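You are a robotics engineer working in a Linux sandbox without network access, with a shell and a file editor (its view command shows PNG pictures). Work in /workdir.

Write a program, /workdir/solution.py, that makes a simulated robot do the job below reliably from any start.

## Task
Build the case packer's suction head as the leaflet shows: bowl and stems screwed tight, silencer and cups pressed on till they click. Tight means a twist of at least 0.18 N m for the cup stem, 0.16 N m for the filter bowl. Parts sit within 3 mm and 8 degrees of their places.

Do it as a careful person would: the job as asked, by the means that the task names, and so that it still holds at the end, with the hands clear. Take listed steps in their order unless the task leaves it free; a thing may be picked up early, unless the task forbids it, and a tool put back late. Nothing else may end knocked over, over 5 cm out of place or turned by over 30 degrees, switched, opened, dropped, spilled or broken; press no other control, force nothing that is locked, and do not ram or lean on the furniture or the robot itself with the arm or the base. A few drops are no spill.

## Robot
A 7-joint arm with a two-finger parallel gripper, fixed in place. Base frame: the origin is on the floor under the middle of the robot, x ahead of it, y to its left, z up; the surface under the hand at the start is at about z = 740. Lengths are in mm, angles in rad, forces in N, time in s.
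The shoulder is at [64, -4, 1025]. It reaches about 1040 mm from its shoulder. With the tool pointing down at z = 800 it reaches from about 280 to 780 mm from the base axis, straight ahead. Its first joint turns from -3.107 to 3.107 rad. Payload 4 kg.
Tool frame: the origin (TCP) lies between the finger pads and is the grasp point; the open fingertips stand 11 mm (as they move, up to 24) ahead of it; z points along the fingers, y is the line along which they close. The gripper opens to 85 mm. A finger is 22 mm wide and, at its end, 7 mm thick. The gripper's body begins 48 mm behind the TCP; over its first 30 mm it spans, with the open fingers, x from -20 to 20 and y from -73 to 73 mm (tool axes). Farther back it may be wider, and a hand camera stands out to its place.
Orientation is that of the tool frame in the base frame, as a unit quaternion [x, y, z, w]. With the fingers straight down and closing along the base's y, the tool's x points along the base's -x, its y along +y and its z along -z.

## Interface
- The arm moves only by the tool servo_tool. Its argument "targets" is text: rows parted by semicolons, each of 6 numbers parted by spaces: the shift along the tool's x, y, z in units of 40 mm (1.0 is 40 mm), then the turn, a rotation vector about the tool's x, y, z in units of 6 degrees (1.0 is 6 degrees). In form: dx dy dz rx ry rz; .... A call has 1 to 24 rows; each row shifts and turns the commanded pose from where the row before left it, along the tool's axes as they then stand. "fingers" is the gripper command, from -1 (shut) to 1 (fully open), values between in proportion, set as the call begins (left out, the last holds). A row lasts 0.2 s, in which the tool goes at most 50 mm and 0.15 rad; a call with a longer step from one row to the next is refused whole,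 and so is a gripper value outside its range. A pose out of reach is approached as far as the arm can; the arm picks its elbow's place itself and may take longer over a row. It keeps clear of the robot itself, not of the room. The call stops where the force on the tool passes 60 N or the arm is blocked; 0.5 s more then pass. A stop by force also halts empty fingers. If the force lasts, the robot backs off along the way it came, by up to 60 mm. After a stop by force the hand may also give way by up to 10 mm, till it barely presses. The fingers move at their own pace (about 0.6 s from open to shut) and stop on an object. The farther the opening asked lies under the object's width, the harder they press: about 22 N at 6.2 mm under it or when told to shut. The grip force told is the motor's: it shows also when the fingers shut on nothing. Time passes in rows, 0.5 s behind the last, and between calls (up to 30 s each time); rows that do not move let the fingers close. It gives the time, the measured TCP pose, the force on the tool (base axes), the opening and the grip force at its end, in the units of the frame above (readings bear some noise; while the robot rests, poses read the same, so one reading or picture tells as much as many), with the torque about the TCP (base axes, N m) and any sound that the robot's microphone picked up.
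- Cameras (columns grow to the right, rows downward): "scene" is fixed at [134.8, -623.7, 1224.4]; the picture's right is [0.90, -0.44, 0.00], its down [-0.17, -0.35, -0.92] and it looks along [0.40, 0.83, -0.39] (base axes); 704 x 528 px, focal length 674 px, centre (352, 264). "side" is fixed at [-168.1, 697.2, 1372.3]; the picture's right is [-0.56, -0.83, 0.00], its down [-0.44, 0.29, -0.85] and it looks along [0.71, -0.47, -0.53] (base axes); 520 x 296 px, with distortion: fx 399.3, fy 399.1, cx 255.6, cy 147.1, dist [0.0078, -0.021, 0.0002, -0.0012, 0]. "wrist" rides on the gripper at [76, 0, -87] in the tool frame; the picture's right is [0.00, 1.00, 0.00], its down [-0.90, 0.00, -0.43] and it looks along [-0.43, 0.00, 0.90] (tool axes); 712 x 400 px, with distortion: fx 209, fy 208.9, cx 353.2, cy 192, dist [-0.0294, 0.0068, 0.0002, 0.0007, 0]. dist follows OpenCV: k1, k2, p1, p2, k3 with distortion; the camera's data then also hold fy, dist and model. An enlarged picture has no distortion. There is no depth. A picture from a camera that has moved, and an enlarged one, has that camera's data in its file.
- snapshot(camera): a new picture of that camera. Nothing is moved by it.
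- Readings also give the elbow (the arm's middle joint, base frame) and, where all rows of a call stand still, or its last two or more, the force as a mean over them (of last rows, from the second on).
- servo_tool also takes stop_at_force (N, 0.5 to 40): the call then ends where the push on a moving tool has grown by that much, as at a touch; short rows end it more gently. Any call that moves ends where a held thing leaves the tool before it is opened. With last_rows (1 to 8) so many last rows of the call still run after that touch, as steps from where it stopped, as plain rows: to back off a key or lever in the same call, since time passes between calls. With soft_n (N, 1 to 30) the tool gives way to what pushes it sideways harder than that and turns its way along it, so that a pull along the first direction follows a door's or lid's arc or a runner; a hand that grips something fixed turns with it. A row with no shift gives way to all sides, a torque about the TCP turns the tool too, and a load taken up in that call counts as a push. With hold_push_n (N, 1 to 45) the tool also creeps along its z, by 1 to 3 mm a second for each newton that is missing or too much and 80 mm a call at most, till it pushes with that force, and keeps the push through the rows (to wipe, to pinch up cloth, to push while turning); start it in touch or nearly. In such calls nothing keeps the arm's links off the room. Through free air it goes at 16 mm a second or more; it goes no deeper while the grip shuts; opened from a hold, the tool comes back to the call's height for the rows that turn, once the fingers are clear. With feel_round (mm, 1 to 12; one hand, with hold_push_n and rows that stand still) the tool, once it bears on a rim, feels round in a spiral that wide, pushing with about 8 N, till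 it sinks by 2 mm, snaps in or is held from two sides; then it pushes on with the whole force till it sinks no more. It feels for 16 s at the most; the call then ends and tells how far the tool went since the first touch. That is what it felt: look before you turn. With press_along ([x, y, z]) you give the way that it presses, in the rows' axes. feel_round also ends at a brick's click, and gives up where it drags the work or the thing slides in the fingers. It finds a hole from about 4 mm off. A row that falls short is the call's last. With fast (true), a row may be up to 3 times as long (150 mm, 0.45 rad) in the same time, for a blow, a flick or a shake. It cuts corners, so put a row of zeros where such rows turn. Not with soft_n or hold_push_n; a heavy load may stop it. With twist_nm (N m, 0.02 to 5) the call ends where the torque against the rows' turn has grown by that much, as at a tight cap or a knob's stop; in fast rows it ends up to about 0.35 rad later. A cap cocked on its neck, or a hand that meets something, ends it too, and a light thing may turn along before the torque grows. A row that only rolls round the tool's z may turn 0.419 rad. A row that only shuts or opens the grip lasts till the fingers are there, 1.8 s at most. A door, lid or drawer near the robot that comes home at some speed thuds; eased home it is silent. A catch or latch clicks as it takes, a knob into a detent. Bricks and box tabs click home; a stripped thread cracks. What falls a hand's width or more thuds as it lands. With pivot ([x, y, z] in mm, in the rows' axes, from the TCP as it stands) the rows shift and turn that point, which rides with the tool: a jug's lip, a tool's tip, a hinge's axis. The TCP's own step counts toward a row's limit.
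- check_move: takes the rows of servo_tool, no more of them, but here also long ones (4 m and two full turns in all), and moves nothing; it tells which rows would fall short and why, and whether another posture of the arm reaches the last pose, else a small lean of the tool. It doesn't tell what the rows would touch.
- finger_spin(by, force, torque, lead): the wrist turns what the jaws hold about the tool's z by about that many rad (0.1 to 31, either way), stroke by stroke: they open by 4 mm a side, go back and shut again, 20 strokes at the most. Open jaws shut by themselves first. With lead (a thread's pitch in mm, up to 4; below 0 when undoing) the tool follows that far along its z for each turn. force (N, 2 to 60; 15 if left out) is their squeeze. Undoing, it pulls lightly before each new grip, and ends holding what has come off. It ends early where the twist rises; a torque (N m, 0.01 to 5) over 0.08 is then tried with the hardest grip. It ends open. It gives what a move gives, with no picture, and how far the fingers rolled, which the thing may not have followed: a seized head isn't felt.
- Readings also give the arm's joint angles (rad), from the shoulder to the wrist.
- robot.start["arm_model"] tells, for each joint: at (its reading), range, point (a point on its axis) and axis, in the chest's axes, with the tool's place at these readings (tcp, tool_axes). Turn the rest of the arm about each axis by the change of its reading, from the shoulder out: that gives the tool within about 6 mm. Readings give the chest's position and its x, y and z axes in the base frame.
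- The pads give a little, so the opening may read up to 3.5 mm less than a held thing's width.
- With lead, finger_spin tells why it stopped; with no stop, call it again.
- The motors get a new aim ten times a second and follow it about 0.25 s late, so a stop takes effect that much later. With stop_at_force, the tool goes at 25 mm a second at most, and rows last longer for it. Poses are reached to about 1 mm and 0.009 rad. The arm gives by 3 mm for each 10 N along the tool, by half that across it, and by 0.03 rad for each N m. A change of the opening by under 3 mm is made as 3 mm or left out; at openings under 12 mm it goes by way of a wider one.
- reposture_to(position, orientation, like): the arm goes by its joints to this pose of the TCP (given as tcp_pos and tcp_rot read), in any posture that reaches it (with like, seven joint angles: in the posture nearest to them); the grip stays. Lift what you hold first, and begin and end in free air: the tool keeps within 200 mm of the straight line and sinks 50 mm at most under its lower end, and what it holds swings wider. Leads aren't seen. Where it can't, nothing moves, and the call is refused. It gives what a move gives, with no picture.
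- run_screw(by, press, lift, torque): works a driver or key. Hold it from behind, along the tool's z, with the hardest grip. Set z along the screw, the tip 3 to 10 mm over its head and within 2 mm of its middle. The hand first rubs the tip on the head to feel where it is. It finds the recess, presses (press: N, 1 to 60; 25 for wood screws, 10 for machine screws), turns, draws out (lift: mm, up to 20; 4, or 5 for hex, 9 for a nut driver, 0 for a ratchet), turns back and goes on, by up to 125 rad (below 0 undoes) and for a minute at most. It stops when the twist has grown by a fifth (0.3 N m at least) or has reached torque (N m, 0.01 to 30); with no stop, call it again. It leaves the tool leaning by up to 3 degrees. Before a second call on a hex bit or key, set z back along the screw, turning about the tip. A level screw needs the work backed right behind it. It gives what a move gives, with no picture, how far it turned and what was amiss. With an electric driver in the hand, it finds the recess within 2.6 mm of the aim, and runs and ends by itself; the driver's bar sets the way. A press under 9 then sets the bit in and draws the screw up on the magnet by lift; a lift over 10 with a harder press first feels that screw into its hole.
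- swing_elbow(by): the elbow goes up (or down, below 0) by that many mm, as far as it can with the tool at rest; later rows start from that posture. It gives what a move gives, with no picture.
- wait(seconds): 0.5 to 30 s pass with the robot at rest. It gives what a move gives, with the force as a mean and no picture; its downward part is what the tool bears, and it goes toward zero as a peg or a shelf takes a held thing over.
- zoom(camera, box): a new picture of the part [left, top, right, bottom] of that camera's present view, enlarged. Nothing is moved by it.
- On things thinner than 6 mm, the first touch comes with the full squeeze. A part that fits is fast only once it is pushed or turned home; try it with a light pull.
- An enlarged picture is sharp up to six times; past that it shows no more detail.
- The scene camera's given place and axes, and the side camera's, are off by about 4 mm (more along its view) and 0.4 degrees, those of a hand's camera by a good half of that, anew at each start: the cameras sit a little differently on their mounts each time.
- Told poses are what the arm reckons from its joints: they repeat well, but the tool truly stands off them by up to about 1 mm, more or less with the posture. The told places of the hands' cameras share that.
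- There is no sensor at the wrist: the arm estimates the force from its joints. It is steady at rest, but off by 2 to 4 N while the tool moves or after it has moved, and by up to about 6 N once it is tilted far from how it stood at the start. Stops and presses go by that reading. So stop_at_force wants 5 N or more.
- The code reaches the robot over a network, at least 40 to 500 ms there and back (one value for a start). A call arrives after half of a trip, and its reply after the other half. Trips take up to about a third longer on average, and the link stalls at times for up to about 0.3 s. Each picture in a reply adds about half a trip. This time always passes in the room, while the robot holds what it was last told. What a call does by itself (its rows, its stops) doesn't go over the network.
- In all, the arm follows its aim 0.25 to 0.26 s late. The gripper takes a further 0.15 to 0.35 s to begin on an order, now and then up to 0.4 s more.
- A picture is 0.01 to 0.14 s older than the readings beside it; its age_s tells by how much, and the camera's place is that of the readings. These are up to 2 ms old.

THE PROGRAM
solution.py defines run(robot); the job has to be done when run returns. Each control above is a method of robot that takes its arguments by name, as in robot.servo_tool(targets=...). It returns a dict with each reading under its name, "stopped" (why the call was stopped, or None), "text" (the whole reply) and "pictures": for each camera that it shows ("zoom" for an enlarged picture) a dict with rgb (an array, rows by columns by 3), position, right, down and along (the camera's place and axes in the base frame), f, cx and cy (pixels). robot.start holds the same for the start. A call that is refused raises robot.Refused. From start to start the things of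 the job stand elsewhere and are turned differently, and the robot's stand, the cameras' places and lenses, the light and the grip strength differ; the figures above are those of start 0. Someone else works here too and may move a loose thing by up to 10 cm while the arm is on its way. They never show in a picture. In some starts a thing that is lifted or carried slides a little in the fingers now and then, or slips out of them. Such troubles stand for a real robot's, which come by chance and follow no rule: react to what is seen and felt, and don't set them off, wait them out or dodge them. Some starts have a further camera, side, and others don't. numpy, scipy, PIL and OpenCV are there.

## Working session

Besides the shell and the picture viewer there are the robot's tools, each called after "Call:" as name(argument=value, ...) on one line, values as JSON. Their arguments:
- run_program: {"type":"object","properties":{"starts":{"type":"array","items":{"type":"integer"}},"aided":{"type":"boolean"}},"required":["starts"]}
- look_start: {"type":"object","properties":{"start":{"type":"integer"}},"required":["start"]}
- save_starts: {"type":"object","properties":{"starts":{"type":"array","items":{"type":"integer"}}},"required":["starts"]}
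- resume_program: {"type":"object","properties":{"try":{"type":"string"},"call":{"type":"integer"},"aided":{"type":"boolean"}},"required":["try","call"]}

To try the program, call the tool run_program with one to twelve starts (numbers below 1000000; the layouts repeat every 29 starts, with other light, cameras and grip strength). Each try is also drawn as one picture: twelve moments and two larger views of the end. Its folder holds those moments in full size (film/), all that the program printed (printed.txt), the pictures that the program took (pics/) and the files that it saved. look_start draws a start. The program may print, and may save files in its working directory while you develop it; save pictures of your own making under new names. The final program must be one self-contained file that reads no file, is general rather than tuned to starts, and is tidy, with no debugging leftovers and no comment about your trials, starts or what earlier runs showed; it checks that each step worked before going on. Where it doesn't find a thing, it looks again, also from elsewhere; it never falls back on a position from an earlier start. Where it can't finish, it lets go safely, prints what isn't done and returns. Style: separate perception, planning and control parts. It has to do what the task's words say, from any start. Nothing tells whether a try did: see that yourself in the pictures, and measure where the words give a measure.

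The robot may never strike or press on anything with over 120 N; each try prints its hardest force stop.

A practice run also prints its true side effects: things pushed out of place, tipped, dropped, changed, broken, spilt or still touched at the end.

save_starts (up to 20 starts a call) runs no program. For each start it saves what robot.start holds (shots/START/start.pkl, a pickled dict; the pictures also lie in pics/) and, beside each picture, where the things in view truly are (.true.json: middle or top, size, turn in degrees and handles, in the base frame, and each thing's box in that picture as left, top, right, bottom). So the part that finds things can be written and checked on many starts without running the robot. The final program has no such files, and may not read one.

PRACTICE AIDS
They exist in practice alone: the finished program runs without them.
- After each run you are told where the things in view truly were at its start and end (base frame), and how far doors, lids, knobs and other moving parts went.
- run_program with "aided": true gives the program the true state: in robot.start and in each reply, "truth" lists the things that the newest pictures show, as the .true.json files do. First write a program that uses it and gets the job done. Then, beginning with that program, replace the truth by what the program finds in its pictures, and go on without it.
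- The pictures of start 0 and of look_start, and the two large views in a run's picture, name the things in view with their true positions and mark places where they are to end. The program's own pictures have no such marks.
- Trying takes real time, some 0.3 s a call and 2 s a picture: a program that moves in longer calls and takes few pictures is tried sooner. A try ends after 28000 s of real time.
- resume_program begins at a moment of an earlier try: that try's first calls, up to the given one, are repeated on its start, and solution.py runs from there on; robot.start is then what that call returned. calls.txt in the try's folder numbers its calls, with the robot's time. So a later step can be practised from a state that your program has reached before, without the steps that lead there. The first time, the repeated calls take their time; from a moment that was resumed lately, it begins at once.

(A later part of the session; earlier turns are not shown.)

```bash
cd /workdir; cat dev/src/g_plan.py
```

```text
# ======================================================================================
# Planning
# ======================================================================================


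@dataclass(frozen=True)
class Handling:
    """How a kind of part is gripped."""
    width: float        # the opening that the fingers read on it
    height: float       # where on the standing part the pads bear
    overlap: float      # how far the fingertips reach past that place
    lying_height: float  # the same on the lying part
    squeeze: float = 0.0  # the opening to ask for


HANDLING = {
    ELEMENT: Handling(23.4, 29.0, 9.0, 20.0),
    BOWL: Handling(45.2, 25.0, 11.0, 24.0),
    SILENCER: Handling(18.0, 25.0, 9.0, 20.0),
    RING: Handling(23.5, 6.0, 4.5, 4.0),
    STEM: Handling(25.6, 14.0, 8.5, 15.0),
    STRAINER: Handling(12.0, 15.5, 5.0, 10.0),
    CUP: Handling(38.0, 33.0, 9.0, 27.0, squeeze=36.0),
}
TIP_CLEARANCE = 1.5
MOVE = 4.0      # the cost of setting a part down and taking it anew
LEAN_RANGE = np.radians([-62, 42])
MAX_ROLL = 1.75


@lru_cache(maxsize=None)
def hand_points(opening):
    return np.vstack([box.surface(6.0 if box.half[0] < 12 else 10.0) for box in finger_boxes(opening)]
                     + [box.surface(17.0) for box in BODY_BOXES])


def wrist_of(pose):
    return pose.p - WRIST_TO_TCP * pose.R[:, 2] - SHOULDER


def easy_yaw(point):
    """The yaw that leaves the last joint in the middle of its range: the camera on the far side."""
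    return np.pi + np.arctan2(point[1] - SHOULDER[1], point[0] - SHOULDER[0])


def roll_of(pose):
    return wrap(pose.yaw - easy_yaw(SHOULDER + wrist_of(pose)))


def joints_for(pose):
    """The joint angles with the elbow straight up, or None out of the arm's range."""
    wrist = wrist_of(pose)
    cosine = (wrist @ wrist - UPPER_ARM ** 2 - FOREARM ** 2) / (2 * UPPER_ARM * FOREARM)
    if abs(cosine) > 1:
        return None
    base, elbow = np.arctan2(wrist[1], wrist[0]), np.arccos(cosine)
    shoulder = (np.arctan2(norm(wrist[:2]), wrist[2])
                - np.arctan2(FOREARM * np.sin(elbow), UPPER_ARM + FOREARM * cosine))
    hand = (rot_z(base) @ rot_y(shoulder + elbow)).T @ pose.R @ rot_z(np.pi)
    swivel, bend = -np.arctan2(hand[1, 2], hand[0, 2]), np.arccos(np.clip(hand[2, 2], -1, 1))
    roll = -np.arctan2(hand[2, 1], -hand[2, 0])
    if abs(swivel) > np.pi / 2:
        swivel, bend, roll = wrap(swivel + np.pi), -bend, wrap(roll + np.pi)
    return np.array([base, shoulder, 0.0, elbow, swivel, bend, roll])


def reachable(pose):
    joints = joints_for(pose)
    return (WRIST_RANGE[0] < norm(wrist_of(pose)) < WRIST_RANGE[1] and abs(roll_of(pose)) < MAX_ROLL
            and abs(joints[5]) < WRIST_BEND_LIMIT and abs(joints[6]) < 2.6)


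def strain(pose):
    """A cost that grows as the arm nears being stretched or folded."""
    distance = norm(wrist_of(pose))
    return float(ramp(distance, WRIST_RANGE[1] - 35, WRIST_RANGE[1]) + ramp(-distance, -WRIST_RANGE[0] - 25, -WRIST_RANGE[0]))


class Room:
    """What the robot knows of the table and the things on it."""

    def __init__(self, plate, furniture, table):
        self.plate, self.furniture, self.table = plate, furniture, table
        self.loose, self.mounted = [], []

    @property
    def fixed(self):
        return self.plate.boxes + self.plate.fittings + self.furniture + self.mounted

    def on_table(self, point, margin):
        return cv2.pointPolygonTest(self.table, (float(point[0]), float(point[1])), True) > margin

    def add(self, part):
        self.remove(part)
        self.loose.insert(0, part)

    def remove(self, part):
        self.loose = [other for other in self.loose if norm(other.middle - part.middle) > 6]

    def in_front_of(self, part, eye):
        """The known things that may hide some of a loose part from there."""
        support = self.support(part)
        upright = [thing for thing in self.plate.fittings + self.mounted
                   if not support or norm((thing.middle - eye)[:2]) < norm((part.middle - eye)[:2])]
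        return [thing for thing in [self.plate.slab] + upright if thing not in support]

    def at_site(self, point):
        """The fittings and mounted parts that stand at that place, from the lowest up."""
        return [part for part in self.plate.fittings + self.mounted if norm((part.foot - point)[:2]) < 5]

    def support(self, part):
        """What a loose part rests on, other than the table."""
        return [self.plate.slab] + self.at_site(part.middle) if part.bottom > PLATE_Z - 10 else []

    def gap(self, points, without=(), enough=25.0):
        """The least distance from the points to anything but the table, at most `enough`."""
        points = points[np.argsort(points[:, 2])]
        low, high = points.min(0), points.max(0)
        for thing in self.fixed + self.loose:
            extent = (np.abs(thing.R) @ thing.half if isinstance(thing, Box)
                      else np.abs(thing.axis) * thing.kind.length / 2 + thing.kind.radius)
            reach = extent + max(enough, 0.0)
            if (thing.middle + reach > low).all() and (thing.middle - reach < high).all() and thing not in without:
                near = points[:np.searchsorted(points[:, 2], thing.middle[2] + reach[2]) + 1]
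                enough = min(enough, thing.distance(near).min())
        return enough

    def hand_gap(self, pose, opening, held=None, without=(), enough=25.0):
        """The room left round the hand and what it holds (given in the tool's frame)."""
        points = hand_points(round(opening))
        behind_pads = points[points[:, 2] < fingertip(opening) - 30]
        enough = min(enough, pose.p[2] + (behind_pads @ pose.R[2]).min() - TABLE_Z)
        if held is not None:
            points = np.vstack([points, held.circles(held.kind.profile, 12).reshape(-1, 3)])
        return self.gap(pose.p + points @ pose.R.T, without, enough)


@dataclass
class Pick:
    """A way to take a part.

    `lean` is the tool's tilt that sets it down as wanted, `slack` how much wider than the part the
    fingers open, `aside` how far they stand off its middle.
    """
    part: Part
    yaw: float
    tilt: float
    lean: float
    endwise: bool = False
    slack: float = 16.0
    aside: float = 0.0

    @property
    def width(self):
        return self.part.kind.length if self.endwise else HANDLING[self.part.kind].width

    @property
    def opening(self):
        return min((self.part.kind.length if self.endwise else 2 * self.part.kind.radius) + self.slack, WIDE_OPEN)

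    @property
    def ready_to_mount(self):
        return self.part.upright and self.tilt == 0.0 and self.aside == 0.0

    @cached_property
    def grasp(self):
        """The pose at which the pads cover the place to hold while their low corner stays clear."""
        part, how = self.part, HANDLING[self.part.kind]
        sin, cos = abs(np.sin(self.tilt)), np.cos(self.tilt)
        if part.lies:
            height, overlap = part.kind.length / 2 if self.endwise else how.lying_height, 7.0
        else:
            height, overlap = how.height if part.upright else part.kind.length / 2, how.overlap
        spare = part.at(height)[2] - part.bottom - TIP_CLEARANCE
        share = min(1.0, spare / (overlap * cos + PAD_HALF * sin))
        overlap, inset = share * overlap, share * PAD_HALF
        if part.lies and self.lean != self.tilt:
            height = max(height, overlap * sin + (2 * PAD_HALF - inset) * cos + 2.0)
        x, _, z = Pose(STILL, self.yaw, self.tilt).R.T
        return Pose(part.at(height) - (fingertip(self.width) - overlap) * z
                    + np.sign(self.tilt) * (inset - PAD_HALF) * x + self.aside * heading(self.yaw), self.yaw, self.tilt)

    @cached_property
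    def standoff(self):
        """The pose from which the camera sees the whole part beyond the fingertips."""
        grasp = self.grasp
        held = self.part.into(grasp)
        nearest = held.circles(held.kind.profile, 12)[..., 2].min()
        return grasp.backed(fingertip(self.opening) - nearest + 16.0)


def pick_options(part):
    """All ways to take the part, each with a cost for the moves that it leaves to be done."""
    def moves_only(cost, pick):
        asides = (0.0, 7.0, -7.0) if abs(pick.tilt) < 0.45 else (0.0,)
        return [(cost + abs(pick.tilt) + 0.2 * abs(aside), replace(pick, aside=aside)) for aside in asides]

    tilts = np.radians([0, 12, -12, 24, -24, 32, -36, 40, -45, -54, -61])
    options = []
    if part.lies:
        for way in [part] + ([replace(part, axis=-part.axis)] if part.kind.reversible else []):
            for sign, yaw in ((1, way.yaw), (-1, way.yaw + np.pi)):
                for tilt in tilts:
                    lean = tilt + sign * (np.pi / 2 - np.arcsin(way.axis[2]))
                    options.append((MOVE + abs(tilt) + abs(lean) ** 2 - 1.2, Pick(way, yaw, tilt, lean)))
                    options += moves_only(2 * MOVE, Pick(way, yaw, tilt, tilt))
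                    if part.kind is not CUP:
                        options += moves_only(2 * MOVE + 1, Pick(way, yaw + np.pi / 2, tilt, tilt, endwise=True))
    else:
        for yaw in easy_yaw(part.middle) + np.radians(np.arange(-105, 106, 15)):
            options += [(0.0, Pick(part, yaw, 0.0, 0.0))] if part.upright else []
            for tilt in tilts:
                options += moves_only(MOVE if part.upright else 3 * MOVE, Pick(part, yaw, tilt, tilt))
                if tilt and not part.upright:
                    lean = tilt - np.sign(tilt) * (np.pi / 2 + lying_rise(part.kind))
                    options.append((2 * MOVE, Pick(part, yaw, tilt, lean)))
    return [(cost, pick) for cost, pick in options if LEAN_RANGE[0] < pick.lean < LEAN_RANGE[1]]


def lying_rise(kind):
    return np.arcsin(Part.lying(kind, (0.0, 0.0), 0.0, 0.0).axis[2])


def cheapest(options, price):
    """The option with the least sum of its own cost and its price, which is never below zero."""
    best, best_total = None, np.inf
    for cost, option in sorted(options, key=lambda entry: entry[0]):
        if cost >= best_total:
            break
        total = cost + price(option)
        if total < best_total:
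            best, best_total = option, total
    return best, best_total


def crowding(gap, ample, least):
    """The price of passing things this closely."""
    return np.inf if gap < least else 7.0 * (max(ample - gap, 0.0) / ample) ** 2


def plan_pick(room, part, shunned=(), dearest=np.inf, ignoring=()):
    """The best way to take the part, and its cost; shunned are poses that the arm failed to reach."""
    def price(pick):
        grasp, standoff, held = pick.grasp, pick.standoff, pick.part.into(pick.grasp)
        gap = 9.0
        for pose, carried in ((grasp, None), (standoff, held), (grasp.backed(15.0), None),
                              (standoff.shifted(20 * UP), held), (standoff.shifted(45 * UP), held)):
            gap = room.hand_gap(pose, pick.opening, carried, [part, *room.support(part), *ignoring], gap)
            if gap < 0.5:
                break
        return crowding(gap, 9.0, 0.5)

    options = []
    for cost, pick in pick_options(part):
        if cost < dearest and reachable(pick.grasp) and reachable(pick.standoff) and not is_among(pick.grasp, shunned):
            cost += 0.3 * abs(roll_of(pick.grasp)) + strain(pick.grasp)
            options += [(cost, pick), (cost + 0.8, replace(pick, slack=8.0))]
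    return cheapest(options, price)


def plan_fetch(room, parts, hand, shunned):
    """The best way to take one of the parts, else a neighbour that is in the way; those on the plate go first."""
    def best(candidates):
        plans = [plan_pick(room, part, shunned) for part in candidates]
        plans = [(cost + norm(pick.part.middle - hand.p) / 1000 - 20 * bool(room.support(pick.part)), pick)
                 for pick, cost in plans if pick]
        return min(plans, key=lambda plan: plan[0])[1] if plans else None

    return best(parts) or best(other for part in parts for other in room.loose
                               if other is not part and norm(other.middle - part.middle) < 110
                               and plan_pick(room, part, shunned, ignoring=[other])[0])


def is_among(pose, others):
    return any(abs(wrap(pose.yaw - other.yaw)) < 0.2 and abs(pose.tilt - other.tilt) < 0.1
               and norm((pose.p - other.p)[:2]) < 70 for other in others)


def plan_set_down(room, held, width, lean, start, shunned=()):
    """The pose that rests the held part on a free spot where it is easy to take again."""
    def price(pose):
        gap = 20.0
        for step, opening in ((pose, width + 14), (pose.shifted(35 * UP), width), (pose.backed(50.0), width + 14)):
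            gap = room.hand_gap(step, opening, enough=gap)
        resting = held.out_of(pose)
        if gap < 4.0 or resting.upright:
            return crowding(gap, 20.0, 4.0)
        moves_left = 1 if resting.lies else 2
        return crowding(gap, 20.0, 4.0) + plan_pick(room, resting, shunned, (moves_left + 0.9) * MOVE)[1] - moves_left * MOVE

    options = []
    for radius in np.arange(380.0, 700.0, 35.0):
        for azimuth in np.radians(np.arange(-54, 55, 4.5)):
            spot = radius * heading(azimuth) + (TABLE_Z + 15) * UP
            free = room.gap(np.array([spot, spot + 25 * UP]), enough=110.0)
            if free < 45 or not room.on_table(spot, 90):
                continue
            for roll in (0.0, 0.55, -0.55, 1.1, -1.1, 1.6, -1.6):
                pose = Pose(spot, easy_yaw(spot) + roll, lean)
                resting = held.out_of(pose)
                pose = pose.shifted(np.r_[(spot - resting.middle)[:2], TABLE_Z - resting.bottom])
                if all(map(reachable, (pose, pose.shifted(60 * UP), pose.backed(50.0)))) and not is_among(pose, shunned):
                    way = norm(spot - start.p) + norm(spot[:2] - room.plate.xy)
                    options.append((way / 400 + (110 - free) / 25 + 0.6 * abs(roll) + 2 * strain(pose), pose))
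    return cheapest(options, price)[0]


def plan_mount(room, seated, held, opening):
    """The pose, straight from above, that puts the held part where it is to sit."""
    def price(pose):
        return crowding(room.hand_gap(pose, opening, without=room.support(seated), enough=10.0), 10.0, -3.0)

    options = []
    for roll in np.radians(np.arange(-90, 91, 15)):
        pose = Pose(seated.foot, easy_yaw(seated.foot) + roll)
        pose = pose.shifted(seated.foot - held.out_of(pose).foot)
        if reachable(pose) and reachable(pose.shifted(60 * UP)):
            options.append((0.5 * abs(roll), pose))
    return cheapest(options, price)[0]


def sweep(start, goal):
    """Poses a row apart that swing the wrist round the arm's base from start to goal."""
    def polar(pose):
        wrist = wrist_of(pose)
        return np.array([norm(wrist[:2]), np.arctan2(wrist[1], wrist[0]), pose.p[2], roll_of(pose), pose.tilt])

    def pose_at(share):
        radius, azimuth, z, roll, tilt = first + share * (last - first)
        pose = Pose(SHOULDER + radius * heading(azimuth), np.pi + azimuth + roll, tilt)
        return pose.shifted(WRIST_TO_TCP * pose.R[:, 2]).at_height(z)

    first, last = polar(start), polar(goal)
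    rough = [pose_at(share) for share in np.linspace(0, 1, 9)]
    count = 8 * max(max(norm(b.p - a.p) / 45, np.hypot(b.yaw - a.yaw, b.tilt - a.tilt) / 0.135)
                    for a, b in zip(rough, rough[1:]))
    return [pose_at(share) for share in np.linspace(0, 1, int(count) + 2)[1:]]


def plan_route(room, start, goal, opening, held=None):
    """Up, across and down to the goal, no higher than it takes to pass over everything."""
    best_gap, best = -np.inf, None
    lowest = max(start.p[2], goal.p[2])
    for z in [lowest] + [z for z in np.arange(800.0, 1020.0, 30.0) if z > lowest + 10]:
        ends = [pose if pose.p[2] > 960 and z == lowest else within_reach(pose.at_height(z)) for pose in (start, goal)]
        routes = [sweep(*ends)]
        if z > 900:
            middle = routes[0][len(routes[0]) // 2]
            drawn_in = within_reach(middle, 420.0)
            routes.append(sweep(ends[0], drawn_in) + sweep(drawn_in, ends[1]))
        for across_way in routes:
            gap = 22.0
            if norm((goal.p - start.p)[:2]) > 12 or abs(wrap(goal.yaw - start.yaw)) + abs(goal.tilt - start.tilt) > 0.1:
                for pose in across_way[:-1] or across_way:
                    gap = room.hand_gap(pose, opening, held, enough=gap)
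                    if held is not None:
                        gap = min(gap, held.out_of(pose).bottom - TABLE_Z)
                    if gap <= best_gap:
                        break
            if gap > best_gap:
                best_gap, best = gap, [ends[0]] + across_way + [goal]
            if best_gap >= 22.0:
                return best
    return best


def within_reach(pose, limit=WRIST_RANGE[1] + 3):
    """The pose, moved toward or away from the arm's base if the wrist would be out of range."""
    wrist = wrist_of(pose)
    low, high = (np.sqrt(max(distance ** 2 - wrist[2] ** 2, 0.0)) for distance in (WRIST_RANGE[0] - 6, limit))
    radius = norm(wrist[:2])
    return pose.shifted((np.clip(radius, low, high) / radius - 1) * wrist * (1, 1, 0))


def camera_at(position, yaw, tilt=0.0):
    """The tool pose that puts the camera there."""
    pose = Pose(np.asarray(position, float), yaw, tilt)
    return pose.shifted(-pose.R @ CAMERA_IN_TOOL)


def survey_poses(start, staggered=False):
    """Two arcs of views over the table, beginning on the side where the hand is."""
    side = 1.0 if start.p[1] > 0 else -1.0
    arcs = (((430.0, -8, (62, 31, 0, -31, -62)), (725.0, -27, (-50, -30, -10, 10, 30, 50))) if not staggered else
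            ((420.0, 6, (48, 16, -16, -48)), (600.0, -10, (-60, -40, -20, 0, 20, 40, 60)),
             (760.0, -32, (40, 20, 0, -20, -40))))
    spots = [(radius * heading(side * np.radians(azimuth)) + 1090 * UP, np.radians(tilt))
             for radius, tilt, azimuths in arcs for azimuth in azimuths]
    return [within_reach(camera_at(spot, easy_yaw(spot), tilt)) for spot, tilt in spots]


def calibration_poses(plate):
    """Views of the plate from two heights and all round, the camera always over the plate."""
    poses = []
    for roll, height in ((-90, 235), (-45, 160), (0, 235), (45, 160), (90, 235)):
        yaw = easy_yaw(plate.point((0.0, 0.0))) + np.radians(roll)
        behind = -0.45 * PLATE_HALF * heading(yaw - plate.yaw)[:2]
        poses.append(within_reach(camera_at(plate.point(behind, height), yaw)))
    return poses


def plan_looks(room, point):
    """Poses for wide views of a place from two sides."""
    poses = []
    for roll in (0.55, -0.55):
        options = []
        for height in (270.0, 320.0):
            for tilt in np.radians([-10, -22, -34]):
                for back in (0.0, 70.0, 140.0):
                    yaw = easy_yaw(point) + roll
                    spot = np.array([*point[:2], TABLE_Z + height]) + (back - 30) * heading(yaw)
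                    pose = camera_at(spot, yaw, tilt)
                    if reachable(pose):
                        options.append((height / 100 + abs(tilt + back / 300 + 0.15) * 3 + back / 70, pose))
        best = cheapest(options, lambda pose: crowding(room.hand_gap(pose, WIDE_OPEN), 25.0, 15.0))[0]
        poses += [best] if best else []
    return poses


def settled(part):
    """How a part that is let go on the table will rest."""
    if part.lies:
        return Part.lying(part.kind, part.middle, part.yaw, TABLE_Z)
    return Part(part.kind, np.r_[part.middle[:2], TABLE_Z + part.kind.length / 2], UP if part.upright else -UP)


def centred(held, endwise):
    """The part, in the tool's frame, after the closing pads have centred and squared it."""
    axis = np.array([0.0, np.sign(held.axis[1]), 0.0]) if endwise else unit(held.axis * (1, 0, 1))
    return Part(held.kind, held.middle * (1, 0, 1), axis)


def squared_up(held, lean):
    """The lean nearest to the given one at which the held part would rest as it is let go."""
    pose = Pose(STILL, 0.0, lean)
    now = held.out_of(pose)
    if abs(now.axis[1]) > 0.7:
        return lean
    wanted = settled(now).axis
    return float(np.clip(lean + wrap(np.arctan2(wanted[2], wanted[0]) - np.arctan2(now.axis[2], now.axis[0])),
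                         *LEAN_RANGE))


def adapted(room, pick, seen):
    """The pick for the part as a close look shows it, or None if it has to be planned anew."""
    if seen.axis @ pick.part.axis < 0.9:
        return None
    pick = replace(pick, part=seen, yaw=pick.yaw + (wrap(seen.yaw - pick.part.yaw) if seen.lies else 0.0))
    return pick if room.hand_gap(pick.grasp, pick.opening, without=room.support(seen)) >= 0.5 else None
```

```bash
cd /workdir; cat dev/src/h_arm.py dev/src/d_edges.py
```

```text
# ======================================================================================
# Control
# ======================================================================================


class Setback(Exception):
    """A step did not work out, but may be tried again."""


class OutOfReach(Setback):
    """The arm did not get to a pose."""


class Failure(Exception):
    """The job can't go on."""


class Arm:
    """Moves the arm and the fingers and takes pictures."""

    ROW_SHIFT, ROW_TURN, ROW_ROLL, ROWS_PER_CALL = 48.0, 0.146, 0.4, 24

    def __init__(self, robot):
        self.robot = robot
        self.mount = np.zeros(6)
        self.sounds = []
        self.holding = False
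        self.read(robot.start)
        wide = View(robot.start["pictures"]["wrist"], self.pose, self.opening)
        self.lens, self.picture_size = wide.K, wide.size
        self.camera_axes = self.R.T @ wide.axes
        self.camera_bias = wide.origin - self.p - self.R @ CAMERA_IN_TOOL

    def read(self, reply):
        self.p, self.R = np.array(reply["tcp_pos"], float), Rotation.from_quat(reply["tcp_rot"]).as_matrix()
        self.opening, self.joints = float(reply["grip_width"]), np.array(reply["joint angles"], float)

    def call(self, tool, **arguments):
        try:
            reply = getattr(self.robot, tool)(**arguments)
        except self.robot.Refused as refusal:
            raise OutOfReach(str(refusal)) from refusal
        if "tcp_pos" in reply:
            self.read(reply)
        if reply.get("heard"):
            self.sounds.append(str(reply["heard"]))
        return reply

    @property
    def pose(self):
        yaw = np.arctan2(-self.R[0, 1], self.R[1, 1])
        return Pose(self.p, yaw, np.arctan2(self.R[:, 2] @ heading(yaw), -self.R[2, 2]))

    @property
    def latched(self):
        """Whether a push fit has been heard to click home, and not to come off since."""
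        heard = " ".join(self.sounds)
        return heard.rfind("snap") > heard.rfind("pop")

    def miss(self, pose):
        """How far the tool is from the pose, in mm and in rad."""
        return norm(pose.p - self.p), Rotation.from_matrix(self.R.T @ pose.R).magnitude()

    def run_rows(self, rows, **options):
        """Runs rows of shifts (mm) and turns (rad); returns why it stopped early, if it did."""
        units = np.repeat([40.0, np.radians(6)], 3)
        for first in range(0, len(rows), self.ROWS_PER_CALL):
            text = "; ".join(" ".join(f"{value:.5f}" for value in row / units)
                             for row in rows[first:first + self.ROWS_PER_CALL])
            stopped = self.call("servo_tool", targets=text, **options)["stopped"]
            if self.holding and ("left the tool" in (stopped or "") or self.opening < 5.0):
                self.holding = False
                raise Setback("the part left the fingers")
            if stopped:
                return stopped
        return None

    def follow(self, poses, step=ROW_SHIFT, **options):
        p, R, rows = self.p, self.R, []
        for pose in poses:
            shift, turn = pose.p - p, Rotation.from_matrix(R.T @ pose.R).as_rotvec()
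            if norm(shift) > 0.5 or norm(turn) > 0.005 or pose is poses[-1]:
                count = int(max(norm(shift) / step, norm(turn) / self.ROW_TURN)) + 1
                rows += [np.r_[shift @ R @ rot(turn * i / count), turn] / count for i in range(count)]
                p, R = pose.p, pose.R
        return self.run_rows(rows, **options)

    def travel(self, route, tolerance=3.0, **options):
        """Follows the route through free air and corrects what is left at its end."""
        goal = route[-1]
        stopped = self.follow(route, **options)
        for _ in range(2):
            distance, angle = self.miss(goal)
            if distance > 20 or angle > 0.15 or (distance < tolerance and angle < 0.01 + 0.005 * tolerance):
                break
            stopped = self.follow([goal], stop_at_force=10.0)
        distance, angle = self.miss(goal)
        if distance > tolerance + 2.5 or angle > 0.06:
            raise OutOfReach(stopped or "the arm did not get to a pose")

    def feel_along(self, poses, force=6.0, step=1.6):
        """Creeps through the poses; tells whether it touched something on the way."""
        return self.follow(poses, step, stop_at_force=force) is not None

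    def creep(self, poses):
        """Goes through the poses at a pace that stops at a touch; tells whether it got to the last."""
        return any(not self.feel_along(way, force=8.0, step=5.0) or self.miss(poses[-1])[0] < 2.0
                   for way in (poses, poses[-1:]))

    def grip(self, opening):
        self.run_rows([np.zeros(6)], fingers=finger_command(opening))

    def release(self, opening):
        self.holding = False
        self.grip(opening)

    def press(self, force, seconds, **options):
        """Pushes along the fingers with that force."""
        self.run_rows([np.zeros(6)] * round(seconds / 0.2), hold_push_n=force, **options)

    def spin(self, pitch, torque):
        """Screws in for a while; tells whether the twist stopped it."""
        self.holding = False
        stopped = self.call("finger_spin", by=31.0, force=20, torque=torque, lead=pitch)["stopped"] or ""
        return "rose to the torque" in stopped or "turns too hard" in stopped

    def unwind(self, yaw):
        """Rolls the open hand back to that yaw, the way that keeps the last joint off its limits."""
        roll = self.joints[6] + wrap(roll_of(self.pose) - self.joints[6]) - roll_of(replace(self.pose, yaw=yaw))
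        count = int(abs(roll) / self.ROW_ROLL) + 1
        self.run_rows([np.r_[np.zeros(5), roll / count]] * count)

    def untwist(self):
        """Puts the elbow back up where the wrist's joints have wound toward their limits."""
        pose = self.pose
        wanted = joints_for(pose)
        if wanted is not None and np.abs(self.joints - wanted).max() > 0.5:
            self.call("reposture_to", position=pose.p.tolist(), like=np.clip(wanted, -3.0, 3.0).tolist(),
                      orientation=Rotation.from_matrix(pose.R).as_quat().tolist())

    def wait(self, seconds):
        self.call("wait", seconds=seconds)

    def view(self, picture):
        """The picture as a view; its camera also tells where the tool has settled since the last move."""
        position = np.array(picture["position"], float) - self.camera_bias
        self.R = np.stack([picture[axis] for axis in ("right", "down", "along")], 1) @ self.camera_axes.T
        self.p = position - self.R @ CAMERA_IN_TOOL
        return View({**picture, "position": position}, self.pose, self.opening, self.mount)

    def look(self):
        return self.view(self.call("snapshot", camera="wrist")["pictures"]["wrist"])

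    def look_at(self, points):
        """An enlarged view that takes in the points."""
        local = ((points - self.p) @ self.R - CAMERA_IN_TOOL) @ self.camera_axes
        pixels = local[:, :2] / np.maximum(local[:, 2:], 10.0) * self.lens[0, 0] + self.lens[:2, 2]
        low, high = np.clip(pixels.min(0), 0, self.picture_size), np.clip(pixels.max(0), 0, self.picture_size)
        half = self.picture_size / 2 * np.clip(((high - low + 8) / self.picture_size).max(), 1 / 6, 0.98)
        centre = np.clip((low + high) / 2, half, self.picture_size - half)
        box = [int(round(value)) for value in (*(centre - half), *(centre + half))]
        return self.view(self.call("zoom", camera="wrist", box=box)["pictures"]["zoom"])


def finger_command(opening):
    return float(np.clip(2 * opening / WIDE_OPEN - 1, -1, 1))


def outline(part, view):
    """Points and tangents of the part's silhouette, creases and rims that face the camera."""
    kind = part.kind
    nodes = kind.profile + kind.rims
    points = part.circles(nodes, 56).reshape(-1, 3)
    tangents = unit(np.cross(part.axis, points - part.middle))
    creases = sharp_nodes(kind)
    marked = np.repeat([node in creases or node in kind.rims for node in nodes], 56)
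    eye_height, eye_radius = part.local(view.origin)
    open_to_view = np.repeat([node in kind.rims and node[1] < kind.radius_at(node[0]) - 1
                              and (eye_height > kind.length if node[0] > 3 else eye_height < 0) for node in nodes], 56)
    toward = unit(view.origin - part.at(eye_height))
    sideways = np.cross(part.axis, toward)
    limbs = []
    for (h0, r0), (h1, r1) in zip(kind.profile, kind.profile[1:]):
        slope = (r1 - r0) / max(h1 - h0, 1e-6)
        cosine = (r0 + slope * (eye_height - h0)) / max(eye_radius, 1e-6)
        if h1 - h0 > 2 and abs(cosine) < 1:
            for side in (-1, 1):
                radial = cosine * toward + side * np.sqrt(1 - cosine ** 2) * sideways
                limbs += [(part.at(h) + (r0 + slope * (h - h0)) * radial, unit(part.axis + slope * radial))
                          for h in np.arange(h0 + 0.8, h1 - 0.5, 1.3)]
    if limbs:
        limb_points, limb_tangents = np.array(limbs).transpose(1, 0, 2)
        points, tangents = np.vstack([points, limb_points]), np.vstack([tangents, limb_tangents])
        marked, open_to_view = (np.pad(flags, (0, len(limbs))) for flags in (marked, open_to_view))
    steps = np.geomspace(0.6, 70, 40)[:, None]
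    rays = unit(view.origin - points)[:, None]
    seen = ~part.contains(points[:, None] + steps * rays, 0.05).any(1) | open_to_view
    silhouette = ~part.contains(points[:, None] - steps * rays, 0.05).any(1)
    keep = seen & (silhouette | marked)
    return points[keep], tangents[keep], silhouette[keep]


def sharp_nodes(kind):
    """The profile's nodes at which the surface bends outward by much."""
    nodes = np.array([(0, 0), *kind.profile, (kind.length, 0)], float)
    direction = np.arctan2(*np.diff(nodes, axis=0).T)
    return [node for node, bend in zip(kind.profile, np.diff(direction)) if bend > 1.0]


class Edges:
    """Strength of a view's edges across given directions, from 0 to 1."""

    def __init__(self, view, blur=0.0):
        self.view = view
        tone = cv2.GaussianBlur(view.tone, (0, 0), blur) if blur > 0.3 else view.tone
        gx, gy = (cv2.Sobel(tone, cv2.CV_32F, *order) / 8 for order in ((1, 0), (0, 1)))
        self.tensor = np.dstack([dot(gx, gx), dot(gx, gy), dot(gy, gy)])
        grain = np.sqrt(np.median(self.tensor[::3, ::3, 0] + self.tensor[::3, ::3, 2]))
        self.middling = 2 * grain + 0.12 / np.hypot(1.0, blur / 1.3)

    def gradient(self, pixels, normals):
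        xx, xy, yy = np.moveaxis(self.view.lookup(self.tensor, pixels), -1, 0)
        nx, ny = np.moveaxis(normals, -1, 0)
        over = np.maximum(xx * nx * nx + 2 * xy * nx * ny + yy * ny * ny, 0.0)
        return np.maximum(np.sqrt(over) - np.sqrt(np.maximum(xx + yy - over, 0.0)), 0.0)

    def strength(self, pixels, normals):
        gradient = self.gradient(pixels, normals)
        return gradient / (gradient + self.middling)

    def nearest(self, pixels, normals, reach):
        """Offset along each normal of the best edge within reach, and its strength."""
        offsets = np.arange(-np.ceil(reach) - 1, np.ceil(reach) + 1.1, 0.5)
        profile = self.gradient(pixels[:, None] + offsets[:, None] * normals[:, None], normals[:, None])
        left, mid, right = profile[:, :-2], profile[:, 1:-1], profile[:, 2:]
        peaks = np.where((mid >= left) & (mid > right), mid / (mid + self.middling), 0.0)
        best = np.arange(len(pixels)), np.argmax(peaks * np.exp(-0.5 * (offsets[1:-1] / reach) ** 2), 1)
        curvature = np.minimum(left[best] - 2 * mid[best] + right[best], -1e-6)
        return offsets[1:-1][best[1]] + 0.25 * np.clip((left[best] - right[best]) / curvature, -2, 2), peaks[best]


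def image_normals(view, points, tangents):
    pixels = view.project(points)
    along = unit(view.project(points + 0.05 * tangents) - pixels)
    return pixels, np.stack([-along[:, 1], along[:, 0]], 1)


def in_sight(view, pixels, hidden):
    return view.inside(pixels, 4) & (view.lookup(hidden.view(np.uint8), pixels, False) == 0)


GOOD_MATCH = 0.55


@dataclass
class Fit:
    part: Part
    match: float        # share of the outline in sight that lies on edges of the picture
    seen: float         # share of the outline that is in sight


def fit_part(view, part, freedoms, hidden):
    """Moves the part till its outline lies on the picture's edges.

    Each freedom is (shift, turn, span): the motion for one unit, which should move the outline by
    about a millimetre, and how many units are searched either way.
    """
    shifts, turns, spans = (np.array(column, float) for column in zip(*freedoms))
    scale = view.scale(part.middle)

    def moved(points, amounts):
        return part.middle + amounts @ shifts + (points - part.middle) @ rot(amounts @ turns).T

    def visible():
        points, tangents, silhouette = outline(part, view)
        pixels, normals = image_normals(view, points, tangents)
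        keep = in_sight(view, pixels, hidden)
        return points[keep], pixels[keep], normals[keep], np.where(silhouette, 1.0, 0.6)[keep], keep.mean()

    for step, reach in ((max(spans.max() / 9, 0.6), spans), (0.5, np.minimum(spans, 2.0))):
        points, pixels, normals, weights, seen = visible()
        if len(points) < 20:
            return Fit(part, 0.0, seen)
        thin = slice(None, None, len(points) // 120 + 1)
        motion = np.stack([view.project(moved(points[thin], one)) - pixels[thin] for one in np.eye(len(spans))])
        grid = np.stack(np.meshgrid(*[step * np.arange(-(r // step), r // step + 1) for r in reach]), -1)
        grid = grid.reshape(-1, len(spans))
        strength = Edges(view, 0.4 * step * scale).strength(
            pixels[thin] + np.tensordot(grid, motion, 1), normals[thin])
        score = strength @ weights[thin] / weights[thin].sum() - 0.03 * ((grid / spans) ** 2).sum(1)
        best = grid[np.argmax(score)]
        part = part.shifted(best @ shifts).turned(best @ turns)
    edges = Edges(view)
    for reach in (0.7, 0.4, 0.3):
        points, pixels, normals, weights, seen = visible()
        if len(points) < 20:
            return Fit(part, 0.0, seen)
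        offsets, strength = edges.nearest(pixels, normals, max(reach * scale, 1.5))
        motion = np.stack([((view.project(moved(points, 0.1 * one)) - pixels) * normals).sum(1) / 0.1
                           for one in np.eye(len(spans))], 1)
        trust = weights * strength ** 2 / scale
        best = least_squares(lambda x: np.r_[trust * (motion @ x - offsets), 0.15 * x], np.zeros(len(spans)),
                             loss="soft_l1", f_scale=0.08).x
        part = part.shifted(best @ shifts).turned(best @ turns)
    on_edge = (strength > 0.4) & (np.abs(motion @ best - offsets) < max(0.4 * scale, 1.2))
    return Fit(part, on_edge @ weights / weights.sum(), seen)


def fit_resting(view, part, span, hidden):
    """Refines the place of a part that rests on a level surface."""
    freedoms = [(heading(0.0), STILL, span), (heading(np.pi / 2), STILL, span)]
    if part.lies:
        freedoms.append((STILL, UP / 20, 0.8 * span))
    return fit_part(view, part, freedoms, hidden)


def fit_held(view, part):
    """Refines the place of a part between the pads. Returns the fit and whether the part has slid or swung.

    One view hardly tells a shift along the fingers from one across them, so a part that shows
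    nearly where it is expected is taken to be as deep in the fingers as it was gripped.
    """
    x, y, z = view.pose.R.T
    hidden = view.hidden(margin=0.3)
    steady = fit_part(view, part, [(x, STILL, 3.0), (y, STILL, 2.0)], hidden)
    slid = fit_part(view, part, [(-UP, STILL, 12.0), (STILL, y / 20, 8.0), (y, STILL, 2.0)], hidden)
    if abs((steady.part.middle - part.middle) @ x) < 1.3 and steady.match > max(slid.match - 0.1, GOOD_MATCH):
        return steady, False
    swung = fit_part(view, part, [(x, STILL, 9.0), (z, STILL, 9.0), (STILL, y / 20, 12.0), (y, STILL, 0.4)], hidden)
    return (swung if swung.match > slid.match + 0.1 else slid), True


def fit_on_site(view, part, rise, hidden):
    """Finds how high a part stands that can be up to `rise` over its place."""
    x, y, _ = view.pose.R.T
    fit = fit_part(view, part.shifted(rise / 2 * UP), [(UP, STILL, rise / 2 + 3), (y, STILL, 3.0)], hidden)
    if part.kind.radius < STEM.radius or part.kind is CUP:
        return fit
    return fit_part(view, fit.part, [(axis, STILL, 3.0) for axis in (x, y, UP)], hidden)


def band_contrast(view, part, hidden):
    """How much brighter the part is where it should be pale than where it would be if it were reversed."""
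    def brightness(heights):
        middles = part.foot + np.array(heights)[:, None] * part.axis
        toward = view.origin - middles
        pixels = view.project(middles + part.kind.radius * unit(toward - np.outer(toward @ part.axis, part.axis)))
        seen = in_sight(view, pixels, hidden)
        return view.lookup(view.tone, pixels)[seen].mean() if seen.any() else np.nan

    heights = np.arange(1.0, part.kind.length - 1)
    limits, colours = zip(*part.kind.colours)
    shades = np.array(colours)[np.searchsorted(limits, heights)]
    mirrored = np.array(colours)[np.searchsorted(limits, part.kind.length - heights)]
    telling = heights[(shades == "pale") & (mirrored == "dark")][1:-1]
    return np.nan_to_num(brightness(telling) - brightness(part.kind.length - telling)) if len(telling) else 0.0


def find_resting(view, part, span, hidden):
    """The resting part as a close view shows it, maybe the other way round; None if it is not there."""
    fit = fit_resting(view, part, span, hidden)
    if not part.kind.reversible:
        other = fit_resting(view, fit.part.end_for_end(), 4.0, hidden)
        lead = other.match - fit.match - 0.1 * np.clip(band_contrast(view, fit.part, hidden), -3, 3)
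        fit = other if lead > 0.1 else fit
    return fit.part if fit.match > GOOD_MATCH and fit.seen > 0.4 else None
```

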